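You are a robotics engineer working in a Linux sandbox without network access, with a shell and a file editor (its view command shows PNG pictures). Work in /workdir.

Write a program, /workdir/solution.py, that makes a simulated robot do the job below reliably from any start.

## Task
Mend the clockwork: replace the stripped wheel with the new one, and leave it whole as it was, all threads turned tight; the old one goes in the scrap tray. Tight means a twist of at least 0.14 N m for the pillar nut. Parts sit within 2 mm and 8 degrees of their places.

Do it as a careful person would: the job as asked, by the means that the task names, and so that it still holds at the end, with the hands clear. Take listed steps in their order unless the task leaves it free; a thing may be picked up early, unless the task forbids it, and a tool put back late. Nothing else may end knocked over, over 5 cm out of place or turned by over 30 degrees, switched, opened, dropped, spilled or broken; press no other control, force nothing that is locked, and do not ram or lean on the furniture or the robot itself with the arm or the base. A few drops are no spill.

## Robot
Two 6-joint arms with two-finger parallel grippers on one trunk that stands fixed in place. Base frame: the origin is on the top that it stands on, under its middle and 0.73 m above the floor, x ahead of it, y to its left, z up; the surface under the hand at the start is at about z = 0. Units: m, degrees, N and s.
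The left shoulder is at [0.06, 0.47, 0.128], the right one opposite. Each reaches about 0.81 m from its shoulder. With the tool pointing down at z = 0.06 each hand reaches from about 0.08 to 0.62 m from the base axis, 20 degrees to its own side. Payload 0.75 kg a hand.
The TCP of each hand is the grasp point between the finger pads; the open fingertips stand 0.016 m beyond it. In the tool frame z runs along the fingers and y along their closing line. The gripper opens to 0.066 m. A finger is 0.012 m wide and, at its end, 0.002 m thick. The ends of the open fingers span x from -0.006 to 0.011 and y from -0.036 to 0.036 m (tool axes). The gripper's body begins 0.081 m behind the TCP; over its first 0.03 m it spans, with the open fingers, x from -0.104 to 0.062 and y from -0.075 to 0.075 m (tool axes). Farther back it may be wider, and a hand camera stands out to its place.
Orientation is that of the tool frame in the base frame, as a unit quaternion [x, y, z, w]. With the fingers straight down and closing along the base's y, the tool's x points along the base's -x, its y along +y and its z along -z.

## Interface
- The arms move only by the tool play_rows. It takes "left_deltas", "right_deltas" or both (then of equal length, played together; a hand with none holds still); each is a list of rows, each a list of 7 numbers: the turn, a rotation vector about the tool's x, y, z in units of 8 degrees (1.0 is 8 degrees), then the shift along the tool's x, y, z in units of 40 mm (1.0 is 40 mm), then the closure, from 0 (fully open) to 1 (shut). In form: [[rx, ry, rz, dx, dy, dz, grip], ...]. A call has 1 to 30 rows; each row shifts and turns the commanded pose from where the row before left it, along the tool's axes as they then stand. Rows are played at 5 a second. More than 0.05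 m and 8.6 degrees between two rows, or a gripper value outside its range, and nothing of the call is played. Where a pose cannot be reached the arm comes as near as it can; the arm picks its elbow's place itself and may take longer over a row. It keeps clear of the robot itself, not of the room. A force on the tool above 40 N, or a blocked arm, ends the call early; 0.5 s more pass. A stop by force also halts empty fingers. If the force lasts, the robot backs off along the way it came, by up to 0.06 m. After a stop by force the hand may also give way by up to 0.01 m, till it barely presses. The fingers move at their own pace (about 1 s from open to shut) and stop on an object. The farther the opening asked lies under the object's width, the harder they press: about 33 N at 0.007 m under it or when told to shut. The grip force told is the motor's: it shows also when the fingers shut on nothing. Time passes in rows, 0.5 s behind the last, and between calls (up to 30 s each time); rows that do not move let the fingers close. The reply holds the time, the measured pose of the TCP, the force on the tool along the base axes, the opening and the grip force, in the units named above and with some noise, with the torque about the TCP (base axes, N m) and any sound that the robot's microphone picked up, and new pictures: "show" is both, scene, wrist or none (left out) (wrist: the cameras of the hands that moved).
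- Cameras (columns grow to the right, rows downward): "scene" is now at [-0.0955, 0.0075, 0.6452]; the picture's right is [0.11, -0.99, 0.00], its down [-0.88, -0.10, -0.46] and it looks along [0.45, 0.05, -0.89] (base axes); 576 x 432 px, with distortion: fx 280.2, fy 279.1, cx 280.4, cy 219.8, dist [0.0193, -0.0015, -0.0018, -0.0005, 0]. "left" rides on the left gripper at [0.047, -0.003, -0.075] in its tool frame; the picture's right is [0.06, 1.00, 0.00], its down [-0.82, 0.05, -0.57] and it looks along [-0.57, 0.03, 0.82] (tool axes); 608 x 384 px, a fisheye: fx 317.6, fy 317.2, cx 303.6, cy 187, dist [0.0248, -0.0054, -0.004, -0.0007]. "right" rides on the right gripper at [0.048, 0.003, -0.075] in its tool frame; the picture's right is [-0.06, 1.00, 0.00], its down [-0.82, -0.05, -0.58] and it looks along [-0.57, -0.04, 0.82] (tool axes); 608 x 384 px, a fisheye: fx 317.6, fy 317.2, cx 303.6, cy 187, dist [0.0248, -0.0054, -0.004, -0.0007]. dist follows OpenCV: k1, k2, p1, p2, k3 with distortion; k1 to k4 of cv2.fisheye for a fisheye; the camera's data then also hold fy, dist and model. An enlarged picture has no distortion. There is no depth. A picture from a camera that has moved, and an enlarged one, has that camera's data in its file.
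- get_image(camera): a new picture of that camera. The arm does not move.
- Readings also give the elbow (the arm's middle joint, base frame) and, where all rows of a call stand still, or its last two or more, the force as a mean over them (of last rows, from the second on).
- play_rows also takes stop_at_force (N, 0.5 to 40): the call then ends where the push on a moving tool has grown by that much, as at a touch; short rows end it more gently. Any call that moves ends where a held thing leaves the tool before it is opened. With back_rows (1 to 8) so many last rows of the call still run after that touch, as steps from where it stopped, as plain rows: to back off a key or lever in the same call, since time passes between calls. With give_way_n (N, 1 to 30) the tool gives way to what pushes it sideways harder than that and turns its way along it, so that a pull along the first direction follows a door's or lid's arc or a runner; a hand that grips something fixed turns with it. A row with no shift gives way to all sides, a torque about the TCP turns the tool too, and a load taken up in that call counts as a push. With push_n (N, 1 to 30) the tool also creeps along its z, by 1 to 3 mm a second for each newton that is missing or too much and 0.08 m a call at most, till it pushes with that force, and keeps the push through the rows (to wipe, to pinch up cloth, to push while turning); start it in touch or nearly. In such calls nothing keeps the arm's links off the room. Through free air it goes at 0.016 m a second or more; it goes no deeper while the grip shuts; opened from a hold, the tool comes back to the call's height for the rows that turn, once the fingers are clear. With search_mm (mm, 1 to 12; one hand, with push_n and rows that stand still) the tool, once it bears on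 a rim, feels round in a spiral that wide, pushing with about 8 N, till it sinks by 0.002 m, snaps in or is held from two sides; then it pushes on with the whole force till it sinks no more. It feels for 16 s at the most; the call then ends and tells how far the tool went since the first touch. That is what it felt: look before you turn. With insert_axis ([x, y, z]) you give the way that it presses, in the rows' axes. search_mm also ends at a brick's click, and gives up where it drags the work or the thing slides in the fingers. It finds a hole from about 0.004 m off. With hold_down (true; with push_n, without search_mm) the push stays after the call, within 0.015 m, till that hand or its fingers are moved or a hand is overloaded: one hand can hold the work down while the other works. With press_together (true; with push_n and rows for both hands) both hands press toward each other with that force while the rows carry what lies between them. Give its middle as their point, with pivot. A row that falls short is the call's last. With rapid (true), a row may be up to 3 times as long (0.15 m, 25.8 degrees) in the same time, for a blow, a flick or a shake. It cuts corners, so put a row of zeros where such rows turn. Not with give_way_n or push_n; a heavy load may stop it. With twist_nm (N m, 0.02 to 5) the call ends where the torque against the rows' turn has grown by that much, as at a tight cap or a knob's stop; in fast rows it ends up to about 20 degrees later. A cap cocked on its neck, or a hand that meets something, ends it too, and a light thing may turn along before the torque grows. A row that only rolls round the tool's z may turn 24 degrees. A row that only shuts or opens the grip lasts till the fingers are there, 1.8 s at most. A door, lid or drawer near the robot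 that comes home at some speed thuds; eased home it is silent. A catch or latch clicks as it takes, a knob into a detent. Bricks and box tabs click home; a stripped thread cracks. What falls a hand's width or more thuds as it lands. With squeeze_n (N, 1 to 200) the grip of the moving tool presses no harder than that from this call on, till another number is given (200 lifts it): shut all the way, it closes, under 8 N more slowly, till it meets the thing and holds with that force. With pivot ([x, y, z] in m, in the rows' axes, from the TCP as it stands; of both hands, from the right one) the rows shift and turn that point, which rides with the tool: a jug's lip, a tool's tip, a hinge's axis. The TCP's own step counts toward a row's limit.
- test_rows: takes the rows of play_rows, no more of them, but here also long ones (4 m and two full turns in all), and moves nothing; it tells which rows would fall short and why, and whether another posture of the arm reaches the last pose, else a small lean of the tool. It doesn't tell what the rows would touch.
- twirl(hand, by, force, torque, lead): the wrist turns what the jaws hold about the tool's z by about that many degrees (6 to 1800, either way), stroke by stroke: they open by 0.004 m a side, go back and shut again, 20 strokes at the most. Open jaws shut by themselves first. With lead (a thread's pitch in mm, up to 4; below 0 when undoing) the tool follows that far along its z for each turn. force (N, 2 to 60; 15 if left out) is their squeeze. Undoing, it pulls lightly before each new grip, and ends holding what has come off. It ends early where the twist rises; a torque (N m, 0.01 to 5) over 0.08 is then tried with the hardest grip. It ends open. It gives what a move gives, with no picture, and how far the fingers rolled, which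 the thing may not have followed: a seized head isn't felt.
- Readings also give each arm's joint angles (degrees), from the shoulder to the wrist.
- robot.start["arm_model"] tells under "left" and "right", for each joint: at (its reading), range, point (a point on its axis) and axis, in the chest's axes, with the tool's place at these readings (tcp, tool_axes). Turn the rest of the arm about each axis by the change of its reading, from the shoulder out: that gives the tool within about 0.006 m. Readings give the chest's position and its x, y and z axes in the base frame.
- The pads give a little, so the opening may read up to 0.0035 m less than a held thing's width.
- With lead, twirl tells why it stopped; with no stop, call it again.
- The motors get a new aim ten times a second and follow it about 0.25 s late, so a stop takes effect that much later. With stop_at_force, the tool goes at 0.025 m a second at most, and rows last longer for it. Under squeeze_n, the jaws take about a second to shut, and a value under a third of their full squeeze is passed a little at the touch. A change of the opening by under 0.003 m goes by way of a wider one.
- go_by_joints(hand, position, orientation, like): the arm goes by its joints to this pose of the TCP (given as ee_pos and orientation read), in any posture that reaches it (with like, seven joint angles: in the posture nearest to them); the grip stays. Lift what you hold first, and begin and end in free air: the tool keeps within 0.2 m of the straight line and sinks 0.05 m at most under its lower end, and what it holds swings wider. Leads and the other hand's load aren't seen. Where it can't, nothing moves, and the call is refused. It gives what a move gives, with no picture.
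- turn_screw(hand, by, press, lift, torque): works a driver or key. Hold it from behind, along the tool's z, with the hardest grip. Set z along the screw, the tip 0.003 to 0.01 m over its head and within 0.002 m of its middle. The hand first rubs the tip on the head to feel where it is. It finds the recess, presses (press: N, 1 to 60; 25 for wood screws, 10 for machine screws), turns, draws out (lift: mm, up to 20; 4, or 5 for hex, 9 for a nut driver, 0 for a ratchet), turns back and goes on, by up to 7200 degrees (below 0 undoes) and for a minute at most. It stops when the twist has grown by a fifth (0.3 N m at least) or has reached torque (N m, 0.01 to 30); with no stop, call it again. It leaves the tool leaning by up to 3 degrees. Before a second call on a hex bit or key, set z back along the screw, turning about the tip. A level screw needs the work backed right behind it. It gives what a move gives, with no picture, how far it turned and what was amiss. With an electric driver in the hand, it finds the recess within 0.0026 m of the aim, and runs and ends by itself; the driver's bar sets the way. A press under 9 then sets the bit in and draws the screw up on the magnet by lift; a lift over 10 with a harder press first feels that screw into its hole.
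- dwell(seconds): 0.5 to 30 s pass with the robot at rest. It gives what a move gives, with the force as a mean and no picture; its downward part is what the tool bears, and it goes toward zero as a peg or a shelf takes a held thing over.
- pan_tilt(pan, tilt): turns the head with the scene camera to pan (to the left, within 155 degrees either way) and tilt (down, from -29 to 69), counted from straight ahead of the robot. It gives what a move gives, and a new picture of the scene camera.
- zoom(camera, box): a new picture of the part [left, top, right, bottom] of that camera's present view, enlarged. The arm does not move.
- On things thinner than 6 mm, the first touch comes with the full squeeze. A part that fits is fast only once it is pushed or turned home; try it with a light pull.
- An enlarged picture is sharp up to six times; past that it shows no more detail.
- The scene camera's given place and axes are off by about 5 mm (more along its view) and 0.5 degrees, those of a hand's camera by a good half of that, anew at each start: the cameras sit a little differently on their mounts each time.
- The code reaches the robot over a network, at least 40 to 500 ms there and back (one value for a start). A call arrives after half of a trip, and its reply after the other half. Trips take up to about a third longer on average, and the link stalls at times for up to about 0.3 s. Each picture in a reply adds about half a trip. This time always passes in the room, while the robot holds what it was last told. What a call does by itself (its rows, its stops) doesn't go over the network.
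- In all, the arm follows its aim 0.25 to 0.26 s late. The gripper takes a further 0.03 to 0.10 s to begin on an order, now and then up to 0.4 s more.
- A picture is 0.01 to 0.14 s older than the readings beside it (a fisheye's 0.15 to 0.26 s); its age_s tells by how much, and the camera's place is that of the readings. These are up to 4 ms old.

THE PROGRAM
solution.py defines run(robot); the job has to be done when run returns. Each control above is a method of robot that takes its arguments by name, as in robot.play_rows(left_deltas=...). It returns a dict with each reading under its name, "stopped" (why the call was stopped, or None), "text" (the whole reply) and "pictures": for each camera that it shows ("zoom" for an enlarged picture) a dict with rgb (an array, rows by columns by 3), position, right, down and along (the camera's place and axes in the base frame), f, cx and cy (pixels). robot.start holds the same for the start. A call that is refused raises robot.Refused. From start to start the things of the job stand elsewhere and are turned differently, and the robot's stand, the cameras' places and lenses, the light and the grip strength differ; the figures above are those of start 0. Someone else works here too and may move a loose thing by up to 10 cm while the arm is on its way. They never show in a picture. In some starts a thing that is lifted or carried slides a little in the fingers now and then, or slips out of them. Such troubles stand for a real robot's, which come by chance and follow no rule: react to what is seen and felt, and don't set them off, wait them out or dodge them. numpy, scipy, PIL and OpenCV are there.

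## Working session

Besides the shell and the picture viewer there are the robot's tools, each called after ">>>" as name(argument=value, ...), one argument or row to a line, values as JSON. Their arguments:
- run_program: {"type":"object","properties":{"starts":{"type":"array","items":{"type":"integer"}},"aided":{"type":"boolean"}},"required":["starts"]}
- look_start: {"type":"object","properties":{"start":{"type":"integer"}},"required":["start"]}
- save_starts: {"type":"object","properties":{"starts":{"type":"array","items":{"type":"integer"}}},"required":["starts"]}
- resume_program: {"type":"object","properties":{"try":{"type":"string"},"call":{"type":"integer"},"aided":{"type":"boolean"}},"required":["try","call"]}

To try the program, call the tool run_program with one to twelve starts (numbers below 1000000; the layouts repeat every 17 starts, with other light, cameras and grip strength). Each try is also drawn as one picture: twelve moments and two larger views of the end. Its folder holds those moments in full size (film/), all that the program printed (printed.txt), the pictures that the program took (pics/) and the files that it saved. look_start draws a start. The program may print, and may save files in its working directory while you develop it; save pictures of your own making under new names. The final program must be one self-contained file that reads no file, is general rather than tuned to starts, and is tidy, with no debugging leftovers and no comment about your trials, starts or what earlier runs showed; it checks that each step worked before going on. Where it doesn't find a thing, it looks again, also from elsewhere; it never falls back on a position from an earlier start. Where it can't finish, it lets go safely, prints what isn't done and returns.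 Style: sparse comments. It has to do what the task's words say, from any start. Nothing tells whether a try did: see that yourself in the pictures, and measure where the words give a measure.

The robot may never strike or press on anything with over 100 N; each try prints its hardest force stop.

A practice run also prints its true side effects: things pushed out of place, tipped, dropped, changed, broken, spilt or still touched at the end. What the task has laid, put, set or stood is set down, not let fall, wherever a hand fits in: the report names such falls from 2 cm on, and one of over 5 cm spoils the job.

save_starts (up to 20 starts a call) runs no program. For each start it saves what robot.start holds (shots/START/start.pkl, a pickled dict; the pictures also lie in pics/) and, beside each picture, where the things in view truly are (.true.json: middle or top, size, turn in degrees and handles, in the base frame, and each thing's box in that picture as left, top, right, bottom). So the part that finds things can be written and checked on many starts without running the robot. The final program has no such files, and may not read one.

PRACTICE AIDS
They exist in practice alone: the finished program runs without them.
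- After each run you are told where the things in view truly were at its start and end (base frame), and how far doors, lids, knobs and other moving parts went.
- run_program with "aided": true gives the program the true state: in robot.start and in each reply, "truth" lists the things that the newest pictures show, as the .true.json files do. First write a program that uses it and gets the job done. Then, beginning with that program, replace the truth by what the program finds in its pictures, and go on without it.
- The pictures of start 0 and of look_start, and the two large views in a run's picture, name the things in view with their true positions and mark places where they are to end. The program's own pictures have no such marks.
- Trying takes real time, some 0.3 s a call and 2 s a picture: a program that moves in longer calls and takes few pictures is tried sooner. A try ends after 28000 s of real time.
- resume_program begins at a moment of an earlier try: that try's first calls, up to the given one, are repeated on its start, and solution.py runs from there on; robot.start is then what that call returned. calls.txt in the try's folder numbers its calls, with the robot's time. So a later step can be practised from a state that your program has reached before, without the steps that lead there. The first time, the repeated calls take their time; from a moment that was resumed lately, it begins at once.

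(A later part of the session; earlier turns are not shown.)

View /workdir/pics/a.png

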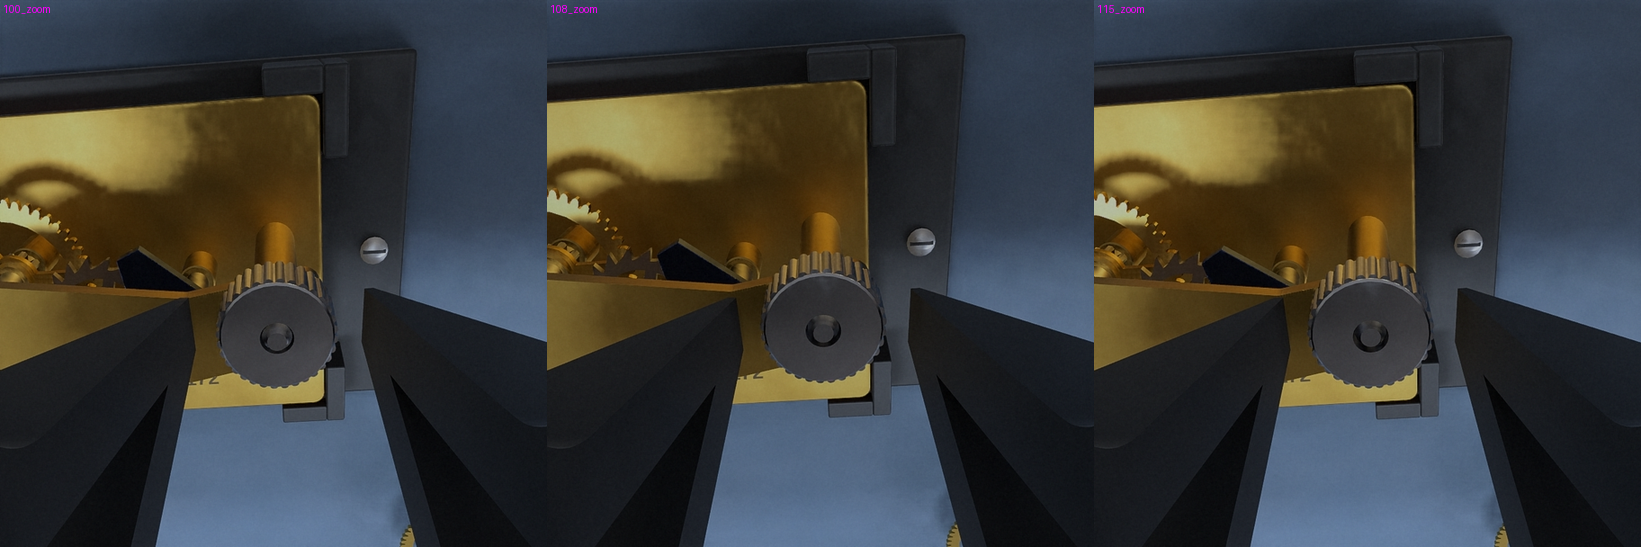

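```bash
cd /workdir && ls -la . src dev runs && cat src/a_core.py
```

```text
.:
total 64
drwxr-xr-x  8 agent agent  4096 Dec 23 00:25 .
drwxr-xr-x 22 root  root   4096 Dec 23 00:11 ..
drwxr-xr-x  2 agent agent  4096 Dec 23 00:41 dev
drwxr-xr-x  2 agent agent  4096 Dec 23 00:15 pics
drwxr-xr-x  9 agent agent  4096 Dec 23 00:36 runs
drwxr-xr-x 19 agent agent  4096 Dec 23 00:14 shots
-rw-r--r--  1 agent agent 31455 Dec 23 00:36 solution.py
drwxr-xr-x  2 agent agent  4096 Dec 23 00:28 src
drwxr-xr-x  3 agent agent  4096 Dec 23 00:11 start0

dev:
total 93956
drwxr-xr-x 2 agent agent     4096 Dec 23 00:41 .
drwxr-xr-x 8 agent agent     4096 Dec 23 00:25 ..
-rw-r--r-- 1 agent agent     2582 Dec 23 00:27 ba.py
-rw-r--r-- 1 agent agent     2167 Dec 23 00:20 base0.py
-rw-r--r-- 1 agent agent     1510 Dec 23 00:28 e1.py
-rw-r--r-- 1 agent agent     1522 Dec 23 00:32 e2.py
-rw-r--r-- 1 agent agent     1166 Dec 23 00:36 e3.py
-rw-r--r-- 1 agent agent     3069 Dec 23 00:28 harness.py
-rwxr-xr-x 1 agent agent      152 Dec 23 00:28 mk.sh
-rw-r--r-- 1 agent agent      565 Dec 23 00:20 rd.py
-rw-r--r-- 1 agent agent      774 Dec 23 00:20 rec.py
-rw-r--r-- 1 agent agent      763 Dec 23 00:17 sheet.py
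-rw-r--r-- 1 agent agent      917 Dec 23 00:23 t1.py
-rw-r--r-- 1 agent agent      740 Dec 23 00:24 t2.py
-rw-r--r-- 1 agent agent     2283 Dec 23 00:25 t3.py
-rw-r--r-- 1 agent agent     1289 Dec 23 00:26 t4.py
-rw-r--r-- 1 agent agent      234 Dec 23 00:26 t5.py
-rw-r--r-- 1 agent agent     2059 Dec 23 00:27 t6.py
-rw-r--r-- 1 agent agent      380 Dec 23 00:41 tm.py
-rw-r--r-- 1 agent agent 48061986 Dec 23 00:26 v5.pkl
-rw-r--r-- 1 agent agent 48063222 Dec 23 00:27 v6.pkl
-rw-r--r-- 1 agent agent     2003 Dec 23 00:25 vis.py

runs:
total 36
drwxr-xr-x 9 agent agent 4096 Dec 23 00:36 .
drwxr-xr-x 8 agent agent 4096 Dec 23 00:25 ..
drwxr-xr-x 4 agent agent 4096 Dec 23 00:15 002_start0
drwxr-xr-x 4 agent agent 4096 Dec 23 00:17 003_start0
drwxr-xr-x 4 agent agent 4096 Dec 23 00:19 004_start0
drwxr-xr-x 4 agent agent 4096 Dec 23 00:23 005_start0
drwxr-xr-x 4 agent agent 4096 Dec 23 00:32 006_start0
drwxr-xr-x 4 agent agent 4096 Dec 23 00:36 007_start0
drwxr-xr-x 4 agent agent 4096 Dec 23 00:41 008_start0

src:
total 40
drwxr-xr-x 2 agent agent  4096 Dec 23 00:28 .
drwxr-xr-x 8 agent agent  4096 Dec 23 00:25 ..
-rw-r--r-- 1 agent agent 16141 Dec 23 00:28 a_core.py
-rw-r--r-- 1 agent agent  1508 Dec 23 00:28 b_model.py
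-rw-r--r-- 1 agent agent  9571 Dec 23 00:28 c_arm.py
"""Mend the clockwork: swap the stripped wheel for the new one.

Lengths are in mm and angles in degrees. Poses are 4 x 4 matrices.
"""
import cv2
import numpy as np
from scipy.spatial.transform import Rotation


# ---------------------------------------------------------------- geometry

X, Y, Z = np.eye(3)


def shift(x=0.0, y=0.0, z=0.0):
    T = np.eye(4)
    T[:3, 3] = x, y, z
    return T


def turn(axis, degrees=1.0):
    T = np.eye(4)
    T[:3, :3] = Rotation.from_rotvec(np.asarray(axis, float) * degrees, degrees=True).as_matrix()
    return T


def inv(T):
    return np.linalg.inv(T)


def carry(T, points):
    return np.asarray(points, float) @ T[:3, :3].T + T[:3, 3]


def unit(v):
    return v / np.maximum(np.linalg.norm(v, axis=-1, keepdims=True), 1e-9)


def norm(v):
    return float(np.linalg.norm(v))


def wrap(degrees, period=360.0):
    return (degrees + period / 2) % period - period / 2


def heading(v):
    return float(np.degrees(np.arctan2(v[1], v[0])))


def tilt_of(T):
    return float(np.degrees(np.arccos(np.clip(T[2, 2], -1, 1))))


def swing(a, b):
    """The shortest turn that takes direction a to direction b."""
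    axis = np.cross(a, b)
    return turn(unit(axis), np.degrees(np.arctan2(norm(axis), np.dot(a, b))))


def moved(T, step):
    """T shifted by step[:3] and turned by step[3:] about its own origin, in outer axes."""
    out = turn(step[3:]) @ T
    out[:3, 3] = T[:3, 3] + step[:3]
    return out


def step_between(A, B):
    spin = Rotation.from_matrix(B[:3, :3] @ A[:3, :3].T).as_rotvec(degrees=True)
    return np.r_[B[:3, 3] - A[:3, 3], spin]


def ring(radius, count, at=(0, 0)):
    a = np.arange(count) * 2 * np.pi / count
    return np.c_[np.cos(a), np.sin(a)] * radius + at


def box(half_x, half_y, at=(0, 0)):
    return np.array([(-1, -1), (1, -1), (1, 1), (-1, 1)]) * (half_x, half_y) + at


def inside(outline, points):
    a, b = outline, np.roll(outline, -1, 0)
    x, y = points[:, :1], points[:, 1:2]
    cut = a[:, 0] + (y - a[:, 1]) * (b[:, 0] - a[:, 0]) / (b[:, 1] - a[:, 1] + 1e-12)
    return (((a[:, 1] > y) != (b[:, 1] > y)) & (x < cut)).sum(1) % 2 == 1


def lifted(points, z):
    return np.c_[points, np.full(len(points), z)]


# ---------------------------------------------------------------- shapes and their edges

# How a shape differs from what lies beside it in a picture.
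ANY, WARM, COOL, DARK, LIGHT = range(5)


def edge_rows(points, along, outward, look):
    n = len(points)
    return np.c_[points, np.broadcast_to(along, (n, 3)), np.broadcast_to(outward, (n, 3)),
                 np.broadcast_to(look, (n,))]


class Slab:
    """An outline between two heights. Counter-clockwise is a solid, clockwise a hole in one."""

    def __init__(self, outline, low, high, look=ANY, pace=1.0, hides=True, foot=True):
        self.outline = np.asarray(outline, float)
        self.low, self.high, self.look = low, high, look
        self.solid, self.foot = hides and high > low, foot and high > low
        side = np.roll(self.outline, -1, 0) - self.outline
        length = np.linalg.norm(side, axis=1)
        end = np.cumsum(length)
        way = np.arange(pace / 2, end[-1], pace) if pace else np.zeros(0)
        k = np.searchsorted(end, way)
        self.along = unit(side)[k]
        self.points = self.outline[k] + self.along * (way - end[k] + length[k])[:, None]
        self.outward = self.along[:, ::-1] * (1, -1)

    def edges(self, eye):
        wall = ((eye[:2] - self.points) * self.outward).sum(1) > 0
        wall &= self.high > self.low
        near, far = (self.high, self.low) if eye[2] > self.low else (self.low, self.high)
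        along, outward = lifted(self.along, 0), lifted(self.outward, 0)
        rim = edge_rows(lifted(self.points, near), along, outward, np.where(wall, ANY, self.look))
        foot = edge_rows(lifted(self.points, far), along, outward, self.look)
        return np.r_[rim, foot[wall & self.foot]]

    def crossing(self, points, eye):
        """Where the sight lines from the points enter and leave this shape's heights."""
        rise = eye[2] - points[:, 2] + 1e-9
        t = np.sort(np.c_[self.low - points[:, 2], self.high - points[:, 2]] / rise[:, None])
        start = 0.3 / np.linalg.norm(eye - points, axis=1)
        t0, t1 = np.maximum(t[:, 0], start), np.minimum(t[:, 1], 1)
        ray = eye[:2] - points[:, :2]
        return t1 > t0, points[:, :2] + ray * t0[:, None], points[:, :2] + ray * t1[:, None]

    def hides(self, points, eye):
        hit, a, b = self.crossing(points, eye)
        a, b = a[hit], b[hit]
        hit[hit] = inside(self.outline, (a + b) / 2) | inside(self.outline, b)
        return hit

    def corners(self):
        return lifted(self.outline, self.low), lifted(self.outline, self.high)


class Rod(Slab):
    """An upright cylinder, or a cone if the top has another radius."""

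    def __init__(self, radius, low, high, look=ANY, pace=1.0, at=(0, 0), top=None, rim=True, foot=False):
        self.at, self.radius = np.asarray(at, float), radius
        self.top = radius if top is None else top
        super().__init__(ring(self.top, 48, at), low, high, look, pace if rim else 0, foot=foot)
        self.share = np.arange(pace / 2, high - low, pace) / (high - low) if pace else np.zeros(0)

    def edges(self, eye):
        rows = [super().edges(eye)]
        to_eye = eye[:2] - self.at
        slope = (self.top - self.radius) / (self.high - self.low)
        cos = (self.radius + slope * (eye[2] - self.low)) / max(norm(to_eye), 1e-6)
        if abs(cos) < 0.9:
            for sign in (1, -1):
                a = np.radians(heading(to_eye)) + sign * np.arccos(cos)
                out = np.array([np.cos(a), np.sin(a), 0])
                low = np.r_[self.at, self.low] + out * self.radius
                span = np.r_[self.at, self.high] + out * self.top - low
                rows.append(edge_rows(low + self.share[:, None] * span, unit(span), out, self.look))
        return np.concatenate(rows)

    def hides(self, points, eye):
        hit, a, b = self.crossing(points, eye)
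        t = np.clip(((self.at - a) * (b - a)).sum(1) / (((b - a) ** 2).sum(1) + 1e-9), 0, 1)
        miss = np.linalg.norm(a + (b - a) * t[:, None] - self.at, axis=1)
        return hit & (miss < min(self.radius, self.top) - 0.02)

    def corners(self):
        return (lifted(ring(self.radius, 16, self.at), self.low),
                lifted(ring(self.top, 16, self.at), self.high))


class Placed:
    """A shape at a pose of its own among other shapes."""

    def __init__(self, shape, T):
        self.shape, self.pose, self.back, self.solid = shape, T, inv(T), shape.solid

    def edges(self, eye):
        rows, R = self.shape.edges(carry(self.back, eye)), self.pose[:3, :3]
        return np.c_[carry(self.pose, rows[:, :3]), rows[:, 3:6] @ R.T, rows[:, 6:9] @ R.T, rows[:, 9]]

    def hides(self, points, eye):
        return self.shape.hides(carry(self.back, points), carry(self.back, eye))


def placed(shapes, T):
    return [Placed(shape, T) for shape in shapes]


def bore(radius, z, at=(0, 0), look=DARK, pace=0.7):
    return Slab(ring(radius, 32, at), z, z, look, pace)


def visible_edges(shapes, eye):
    """Rows of point, direction, outward side, look and shape number, for what the eye can see."""
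    rows = np.concatenate([np.c_[e, np.full(len(e), k)] for k, e in enumerate(s.edges(eye) for s in shapes)])
    for shape in shapes:
        if shape.solid:
            rows = rows[~shape.hides(rows[:, :3] + 0.02 * rows[:, 6:9], eye)]
    return rows


# ---------------------------------------------------------------- fitting shapes to pictures

def tones(rgb):
    """Lightness and warmth (yellow against blue) on a log scale."""
    log = np.log(rgb + 14.0)
    return log.mean(-1), (log[..., 0] + log[..., 1]) / 2 - log[..., 2]


def edge_strength(look, light, warm):
    """0 to 1 for steps in lightness and warmth, from inside a shape to outside."""
    either = np.sqrt(light ** 2 + warm ** 2)
    step = np.select([look == WARM, look == COOL, look == DARK, look == LIGHT],
                     [-warm, warm, light, -light], either * 0.8)
    step = np.maximum(step, 0.3 * either) ** 2
    return step / (step + 0.16 ** 2)


class Picture:
    """An enlarged picture. Poses given to its methods are in the camera's axes."""

    def __init__(self, shot):
        self.rgb = cv2.GaussianBlur(shot["rgb"].astype(np.float32), (0, 0), 0.7)
        self.f, self.centre = shot["f"], np.array([shot["cx"], shot["cy"]])
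        self.size = np.array(self.rgb.shape[1::-1])
        self.read = shift(*np.array(shot["position"]) * 1000)
        self.read[:3, :3] = Rotation.from_matrix(np.c_[shot["right"], shot["down"], shot["along"]]).as_matrix()
        self.covered = np.zeros(self.rgb.shape[:2], np.uint8)

    def project(self, points):
        return points[..., :2] / np.maximum(points[..., 2:], 5.0) * self.f + self.centre

    def rays(self, pixels):
        return lifted((np.reshape(pixels, (-1, 2)) - self.centre) / self.f, 1.0)

    def on_plane(self, pixels, camera, z):
        rays = self.rays(pixels) @ camera[:3, :3].T
        return camera[:3, 3] + rays * ((z - camera[2, 3]) / rays[:, 2:])

    def colours(self, pixels):
        pixels = pixels.astype(np.float32)
        return cv2.remap(self.rgb, pixels[..., 0], pixels[..., 1], cv2.INTER_LINEAR,
                         borderMode=cv2.BORDER_REPLICATE)

    def cover(self, points, margin=4):
        hull = cv2.convexHull(np.clip(self.project(points), -5000, 5000).round().astype(np.int32))
        cv2.fillConvexPoly(self.covered, hull, 1)
        cv2.polylines(self.covered, [hull], True, 1, 2 * margin)

    def cover_shapes(self, shapes, T):
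        for shape in shapes:
            if isinstance(shape, Rod):
                self.cover(carry(T, np.concatenate(shape.corners())))
            elif shape.solid:
                for face in shape.corners():
                    face = [self.project(carry(T, face)).round().astype(np.int32)]
                    cv2.fillPoly(self.covered, face, 1)
                    cv2.polylines(self.covered, face, True, 1, 8)

    def shows(self, points):
        pixels = self.project(points)
        ok = (points[:, 2] > 20) & (pixels > 2).all(1) & (pixels < self.size - 3).all(1)
        u, v = pixels[ok].round().astype(int).T
        ok[ok] = self.covered[v, u] == 0
        return ok

    def outline(self, shapes, T):
        """The visible edge rows, their pixels and their outward normals in the picture."""
        rows = visible_edges(shapes, inv(T)[:3, 3])
        rows = rows[self.shows(carry(T, rows[:, :3]))]
        pixels = self.project(carry(T, rows[:, :3]))
        along = self.project(carry(T, rows[:, :3] + 0.05 * rows[:, 3:6])) - pixels
        out = self.project(carry(T, rows[:, :3] + 0.05 * rows[:, 6:9])) - pixels
        normal = unit(along)[:, ::-1] * (1, -1)
        return rows, pixels, normal * np.where((normal * out).sum(1) < 0, -1, 1)[:, None]

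    def steps_near(self, pixels, normal, look, reach):
        """Offsets along the normals of the colour steps within reach, and their strengths."""
        way = np.arange(-reach - 3, reach + 4.0)
        line = pixels[:, None] + way[None, :, None] * normal[:, None]
        side = (normal[:, ::-1] * (1, -1))[:, None]
        rgb = sum(self.colours(line + k * side) for k in (-1.3, 0, 1.3)) / 3
        slope = np.linalg.norm(rgb[:, 3:-1] - rgb[:, 1:-3], axis=2)
        a, b, c = slope[:, :-2], slope[:, 1:-1], slope[:, 2:]
        offset = way[3:-3] + np.clip((c - a) / (2 * (2 * b - a - c) + 1e-6), -0.5, 0.5)
        light, warm = (t[:, 5:-1] - t[:, 1:-5] for t in tones(rgb))
        strength = edge_strength(look[:, None], light, warm) * ((b >= a) & (b > c) & (b > 3.0))
        best = np.argsort(-strength, axis=1)[:, :5]
        return np.take_along_axis(offset, best, 1), np.take_along_axis(strength, best, 1)

    def search(self, shapes, poses, reach, keep=3, blur=2.0):
        """The best few of the poses, each slid across the picture by up to reach pixels."""
        light, warm = (cv2.GaussianBlur(t, (0, 0), blur) for t in tones(self.rgb))
        slopes = np.dstack([*np.gradient(light)[::-1], *np.gradient(warm)[::-1]]) * 2 * blur
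        slopes[self.covered > 0] = 0
        pad = int(reach) + 2
        slopes = np.pad(slopes, ((pad, pad), (pad, pad), (0, 0)))
        pace = max(2, int(1.5 * blur))
        way = np.arange(-(int(reach) // pace), int(reach) // pace + 1) * pace
        du, dv = (g.ravel() for g in np.meshgrid(way, way))
        found = []
        for T in poses:
            rows, pixels, normal = self.outline(shapes, T)
            if len(rows) < 10:
                continue
            pick = np.linspace(0, len(rows) - 1, min(len(rows), 220)).astype(int)
            u, v = (pixels[pick].round().astype(int) + pad).T
            g = slopes[v[:, None] + dv, u[:, None] + du]
            nx, ny = normal[pick, :1].astype(np.float32), normal[pick, 1:].astype(np.float32)
            light, warm = g[..., 0] * nx + g[..., 1] * ny, g[..., 2] * nx + g[..., 3] * ny
            square_on = (light ** 2 + warm ** 2) / ((g ** 2).sum(2) + 1e-6)
            score = (edge_strength(rows[pick, 9:10], light, warm) * square_on ** 3).mean(0)
            for _ in range(keep):
                k = int(score.argmax())
                middle = pixels.mean(0)
                a, b = self.rays([middle, middle + (du[k], dv[k])])
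                depth = carry(T, rows[:, :3])[:, 2].mean()
                found.append((score[k], shift(*(b - a) * depth) @ T))
                score[np.hypot(du - du[k], dv - dv[k]) < 3 * pace] = 0
        return [T for _, T in sorted(found, key=lambda f: -f[0])[:keep]]

    def fit(self, shapes, T, spread, reach=8, expected=None, axes=None):
        """Refine pose T. spread is how far it may lie from the expected pose, along and about axes."""
        expected = T if expected is None else expected
        axes = expected[:3, :3] if axes is None else axes
        spread = np.repeat(spread, 6 // len(spread))
        belief = np.kron(np.eye(2), axes.T) / spread[:, None]
        belief = belief.T @ belief
        fit = Fit(T)
        while True:
            rows, pixels, normal = self.outline(shapes, T)
            if len(rows) < 10:
                return fit
            offset, strength = self.steps_near(pixels, normal, rows[:, 9], int(np.ceil(reach)) + 1)
            width = max(reach / 2, 0.8)
            for _ in range(5):
                points = carry(T, rows[:, :3])
                miss = offset - ((self.project(points) - pixels) * normal).sum(1)[:, None]
                match = strength * np.exp(-0.5 * (miss / width) ** 2)
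                share = match ** 2 / ((match ** 2).sum(1, keepdims=True) + 0.03)
                pull = np.c_[normal, -(normal * points[:, :2]).sum(1) / points[:, 2]] * self.f / points[:, 2:]
                J = np.c_[pull, np.radians(np.cross(points - T[:3, 3], pull))] / (2 * width)
                H = J.T @ (J * share.sum(1)[:, None]) + belief
                push = J.T @ (share * miss).sum(1) / (2 * width) + belief @ step_between(T, expected)
                T = moved(T, np.linalg.solve(H, push))
            if width <= 0.8:
                match = (strength * np.exp(-0.5 * (miss / 1.2) ** 2)).max(1)
                return Fit(T, match, rows[:, 10].astype(int), inv(H))
            reach /= 2

    def find(self, shapes, poses, spread, reach, keep=3, blur=2.0):
        starts = self.search(shapes, poses, reach, keep, blur)
        fits = [self.fit(shapes, T, spread, 4 * blur) for T in starts]
        return max(fits, key=lambda f: f.score, default=Fit(poses[0]))


class Fit:
    def __init__(self, pose, match=(), shape=(), covariance=None):
        self.pose, self.match, self.shape = pose, np.asarray(match), np.asarray(shape)
        self.covariance = np.eye(6) * 1e4 if covariance is None else covariance
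        self.score = float(self.match.sum() / (len(self.match) + 15))

    def score_of(self, numbers):
        match = self.match[np.isin(self.shape, numbers)]
        return float(match.sum() / (len(match) + 3))
```

```bash
cd /workdir && cat src/b_model.py src/c_arm.py
```

```text
# ---------------------------------------------------------------- the clockwork's parts

# The frame's origin is on the table under the middle of its plate, with y toward the barrel.
PLATE_TOP, BUSH_TOP, BRIDGE_LOW, BRIDGE_TOP, STUD_TOP = 19.0, 28.0, 55.2, 58.2, 69.2
PILLARS = [(-26.1, -1.8), (7.95, -76.1)]
BUSHES = [(0.0, 0.25), (9.4, -20.85), (0.7, -38.9), (2.95, -58.0)]
BARREL_BRIDGE = [(-37.3, 41.9), (-36.6, 33.3), (10.2, 19.95), (14.6, 24.7), (7.85, 46.5), (32.5, 73.1),
                 (24.1, 82.15), (-13.9, 56.2)]
FRAME = [Slab(box(38, 87), 16, PLATE_TOP, WARM, 2.0),
         Slab(box(43.9, 108.8), 0, 5.2, DARK, 4.0),
         Slab(BARREL_BRIDGE, 37.6, 40.6, ANY, 2.5),
         Rod(9.95, 40.6, 43.1, COOL, 2.0, (-3.1, 52.3)),
         *[bore(3.55, 41.75, at, COOL, 1.2) for at in [(-32.15, 37.35), (27.15, 76.3)]],
         *[bore(3.5, 5.8, (0, y), LIGHT, 1.2) for y in (-101.2, 101.2)],
         *[Slab(box(9, 10, (x, y)), 5, 18.9, pace=0) for x in (-35, 35) for y in (-83, 83)]]
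NUT = [Rod(10.1, 0, 8.8, COOL, 1.0), bore(2.9, 8.8)]
BRIDGE_OUTLINE = [(7.0, 6.25), (-33.0, 6.4), (-33.0, -9.6), (-8.2, -9.8), (-8.0, -42.1), (-0.8, -83.7),
                  (15.3, -83.8), (12.1, -59.9), (17.05, -20.7)]
BRIDGE = [Slab(BRIDGE_OUTLINE, 0, 3, ANY, 1.5), *[bore(1.97, 3, at, ANY) for at in BUSHES]]
BLOCK_TOP = 18.0
BLOCK_HOLES = [(x, y) for x in (-24, 24) for y in (-48, 0, 48)]
BLOCK = [Slab(box(46, 72), 0, BLOCK_TOP, WARM, 2.0, foot=False), *[bore(2, BLOCK_TOP, at) for at in BLOCK_HOLES]]


# ---------------------------------------------------------------- arms

class Trouble(Exception):
    """A step did not work out."""


FULL_GAP = 66.0
FINGERTIP = 16.0
HAND_VIEW = [180, 0, 430, 250]
WIDE_VIEW = [120, 0, 490, 370]


def hand_down(x, y, z, yaw=90.0, lean=0.0):
    """Fingers down, the camera looking toward yaw; lean tips the wrist back toward the camera."""
    return shift(x, y, z) @ turn(Z, yaw) @ turn(Y, 180 - lean)


class FingerOutline:
    solid = False

    def __init__(self, gap):
        rows = []
        for side in (1, -1):
            for a, b, outward, count in [((9.0, 0, 15.85), (-1.3, 0, 16), Z, 20),
                                         ((-1.3, 0, 16), (-12.5, 0, -50), -X, 45),
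                                         ((9.0, 0.3, 16), (17.4, 10.2, -19), X + Y, 20)]:
                a, b = ((np.array(p) + Y * gap / 2) * (1, side, 1) for p in (a, b))
                points = a + np.linspace(0.1, 0.9, count)[:, None] * (b - a)
                rows.append(edge_rows(points, unit(b - a), outward * (1, side, 1), DARK))
        self.rows = np.concatenate(rows)

    def edges(self, eye):
        return self.rows


class Arm:
    """One arm. Its read pose is corrected from pictures, and its aim allows for joint friction."""

    JOINTS = (0, 1, 3, 4, 5, 6)

    def __init__(self, robot, side):
        self.robot, self.side = robot, side
        self.links = robot.start["arm_model"][side]
        self.chest = np.array(robot.start["chest position"]) * 1000
        self.shoulder = self.chest + np.array(self.links["point"][1]) * 1000
        self.note(robot.start)
        self.aim = self.read
        self.grip = 0.0
        self.mount = np.eye(4)
        # How far each joint stays behind its aim when it turns backward, and when it turns forward.
        self.lag = np.array([[-0.3, -0.8, -0.4, 0.3, -0.25, -0.5], [0.22, 0.45, 0.12, 0.7, 0.2, 0.3]])
        # Offsets of the six joints, then x, y and yaw of the table as the scene camera sees it.
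        self.errors = np.zeros(9)
        self.doubt = np.diag([1.5, 0.7, 0.7, 2.5, 2.5, 2.5, 6, 6, 0.6]) ** 2
        self.rest_error = np.zeros(6)
        self.part = None

    def note(self, reply):
        self.reply = reply
        self.read = shift(*np.array(reply[self.side + "_ee_pos"]) * 1000)
        self.read[:3, :3] = Rotation.from_quat(reply[self.side + "_orientation"]).as_matrix()
        self.gap = reply[self.side + "_finger_gap"] * 1000
        self.angles = np.array(reply[self.side + "_joint angles"])[list(self.JOINTS)]
        self.jacobian = self.jacobian_at(self.angles)
        return reply

    def jacobian_at(self, angles):
        T, axes, points = np.eye(4), [], []
        for joint, angle in zip(self.JOINTS, angles):
            axis, point = unit(np.array(self.links["axis"][joint])), np.array(self.links["point"][joint]) * 1000
            axes.append(T[:3, :3] @ axis)
            points.append(carry(T, point))
            T = T @ shift(*point) @ turn(axis, angle - self.links["at"][joint]) @ shift(*-point)
        tcp = carry(T, np.array(self.links["tcp"]) * 1000)
        return np.c_[np.radians(np.cross(axes, tcp - points)), axes].T

    # Where the hand truly is

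    def error_effects(self):
        yaw = np.r_[np.radians(np.cross(Z, self.read[:3, 3])), Z]
        return np.c_[self.jacobian, np.eye(6)[:, :2], yaw]

    @property
    def pose(self):
        return moved(self.read, self.error_effects() @ self.errors + self.rest_error)

    def correct(self, pose, which=(0, 1, 2, 3, 4, 5)):
        """Take in the given components of a hand pose that was measured from a picture."""
        which = list(which)
        A = self.error_effects()
        seen = step_between(self.read, self.pose)
        seen[which] = step_between(self.read, pose)[which]
        doubt = self.doubt + np.diag([0.03] * 6 + [0] * 3) ** 2
        noise = np.diag(np.repeat([1.0, 0.3], 3)[which]) ** 2
        gain = doubt @ A[which].T @ inv(A[which] @ doubt @ A[which].T + noise)
        self.errors = self.errors + gain @ (seen - A @ self.errors)[which]
        self.doubt = doubt - gain @ A[which] @ doubt
        self.rest_error = seen - A @ self.errors

    def look(self, view=HAND_VIEW):
        picture = Picture(self.robot.zoom(camera=self.side, box=view)["pictures"]["zoom"])
        finger = np.array([(9, 0, 16), (-1.3, 0, 16), (9, 1.5, 16), (-12.5, 0, -50), (19, 13, -25),
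                           (0, 40, -50), (19, 35, -40)]) + Y * self.gap / 2
        for side in (1, -1):
            picture.cover(carry(inv(self.mount), finger * (1, side, 1)))
        picture.camera = self.pose @ self.mount
        return picture

    def find_mount(self):
        """Find where the camera sits on the hand from the outline of the open fingers."""
        picture = Picture(self.robot.zoom(camera=self.side, box=WIDE_VIEW)["pictures"]["zoom"])
        given = inv(picture.read) @ self.read
        fingers = [FingerOutline(self.gap)]
        fit = picture.find(fingers, [shift(z=z) @ given for z in range(-9, 10, 3)], (5, 0.4), 36, keep=5)
        fit = picture.fit(fingers, fit.pose, (5, 0.4), 4, expected=given)
        self.mount = inv(fit.pose)
        return fit.score > 0.55

    # Moving

    def play(self, aims, **options):
        rows = []
        for aim in aims:
            step = step_between(self.aim, aim)
            count = max(1, int(np.ceil(max(norm(step[:3]) / 38, norm(step[3:]) / 7.8))))
            for _ in range(count):
                R = self.aim[:3, :3]
                rows.append(np.r_[R.T @ step[3:] / count / 8, R.T @ step[:3] / count / 40, self.grip].tolist())
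                self.aim = moved(self.aim, step / count)
        for first in range(0, len(rows), 30):
            reply = self.note(self.robot.play_rows(**{self.side + "_deltas": rows[first:first + 30]}, **options))
            if reply["stopped"]:
                self.aim = self.read
                raise Trouble(f"the {self.side} arm was stopped: {reply['stopped']}")

    def open_to(self, gap, **options):
        self.grip = float(np.clip(1 - gap / FULL_GAP, 0, 1))
        self.play([self.aim], **options)

    def turn_joints(self, turns, pace=4.0):
        """A short move. Each joint's aim first takes up its friction, so that all start together."""
        start, J = self.read, self.jacobian
        way = np.sign(turns) * (np.abs(turns) > 0.02)
        lag = np.where(way > 0, self.lag[1], np.where(way < 0, self.lag[0], self.lag.mean(0)))
        step = J @ turns
        count = max(1, int(np.ceil(max(norm(step[:3]), 3 * norm(step[3:])) / pace)))
        self.play([moved(start, J @ lag + step * k / count) for k in [*range(count > 1 and 0 or (count == 1), count + 1), count]])
        behind = np.linalg.solve(self.jacobian, step_between(self.read, self.aim))
        for joint in np.flatnonzero(way):
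            row = int(way[joint] > 0)
            self.lag[row, joint] += 0.6 * np.clip(behind[joint] - self.lag[row, joint], -0.5, 0.5)

    def plan(self, goal, point, height=0.7, tilt=0.7):
        """Joint turns toward a goal, exact sideways at a point of the tool. The big joints move
        in jerks, so they are left alone while height and tilt are within their allowances."""
        lever = np.eye(6)
        lever[:3, 3:] = np.radians(np.cross(np.eye(3), self.pose[:3, :3] @ point)).T
        weigh = lever / np.array([0.1, 0.1, height, tilt, tilt, 0.3])[:, None]
        J, error = weigh @ self.jacobian, weigh @ step_between(self.pose, goal)
        plans = []
        for big in ([], [0], [1], [2], [0, 1], [0, 2], [1, 2], [0, 1, 2]):
            turns = np.zeros(6)
            turns[big + [3, 4, 5]] = np.linalg.lstsq(J[:, big + [3, 4, 5]], error, rcond=None)[0]
            plans.append((norm(J @ turns - error) ** 2 + len(big), turns))
        return min(plans, key=lambda p: p[0])[1]

    def miss(self, goal, point):
        return np.r_[carry(goal, point) - carry(self.pose, point), step_between(self.pose, goal)[3:]]

    def near(self, goal, point, side, height, tilt, yaw):
        miss = self.miss(goal, point)
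        return norm(miss[:2]) < side and abs(miss[2]) < 1.3 * height and norm(miss[3:5]) < 1.7 * tilt and abs(miss[5]) < yaw

    def settle(self, goal, point=FINGERTIP * Z, side=0.3, height=0.7, tilt=0.7, yaw=1.0, tries=6):
        for _ in range(tries):
            if self.near(goal, point, side, height, tilt, yaw):
                return
            turns = self.plan(goal, point, height, tilt)
            self.turn_joints(turns)
            trace("   settle", turns, "->", self.miss(goal, point))

    def glide(self, *goals, pace=25.0):
        """A long move through free air, along straight lines."""
        correction = step_between(self.pose, self.read)
        aims, last = [], self.aim
        for goal in goals:
            step = step_between(last, moved(goal, correction))
            count = int(np.ceil(1.4 * max(norm(step[:3]) / pace, norm(step[3:]) / 7.5))) + 1
            share = (1 - np.cos(np.linspace(0, np.pi, count + 1)[1:])) / 2
            aims += [moved(last, step * s) for s in share]
            last = aims[-1]
        self.play(aims + [last])

    def renew_aim(self):
        """After a call that moved by itself, give the arm an aim that is known again."""
        aim = moved(self.read, self.jacobian @ self.lag.mean(0))
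        self.note(self.robot.go_by_joints(hand=self.side, position=(aim[:3, 3] / 1000).tolist(),
                                          orientation=Rotation.from_matrix(aim[:3, :3]).as_quat().tolist()))
        self.aim = aim
```

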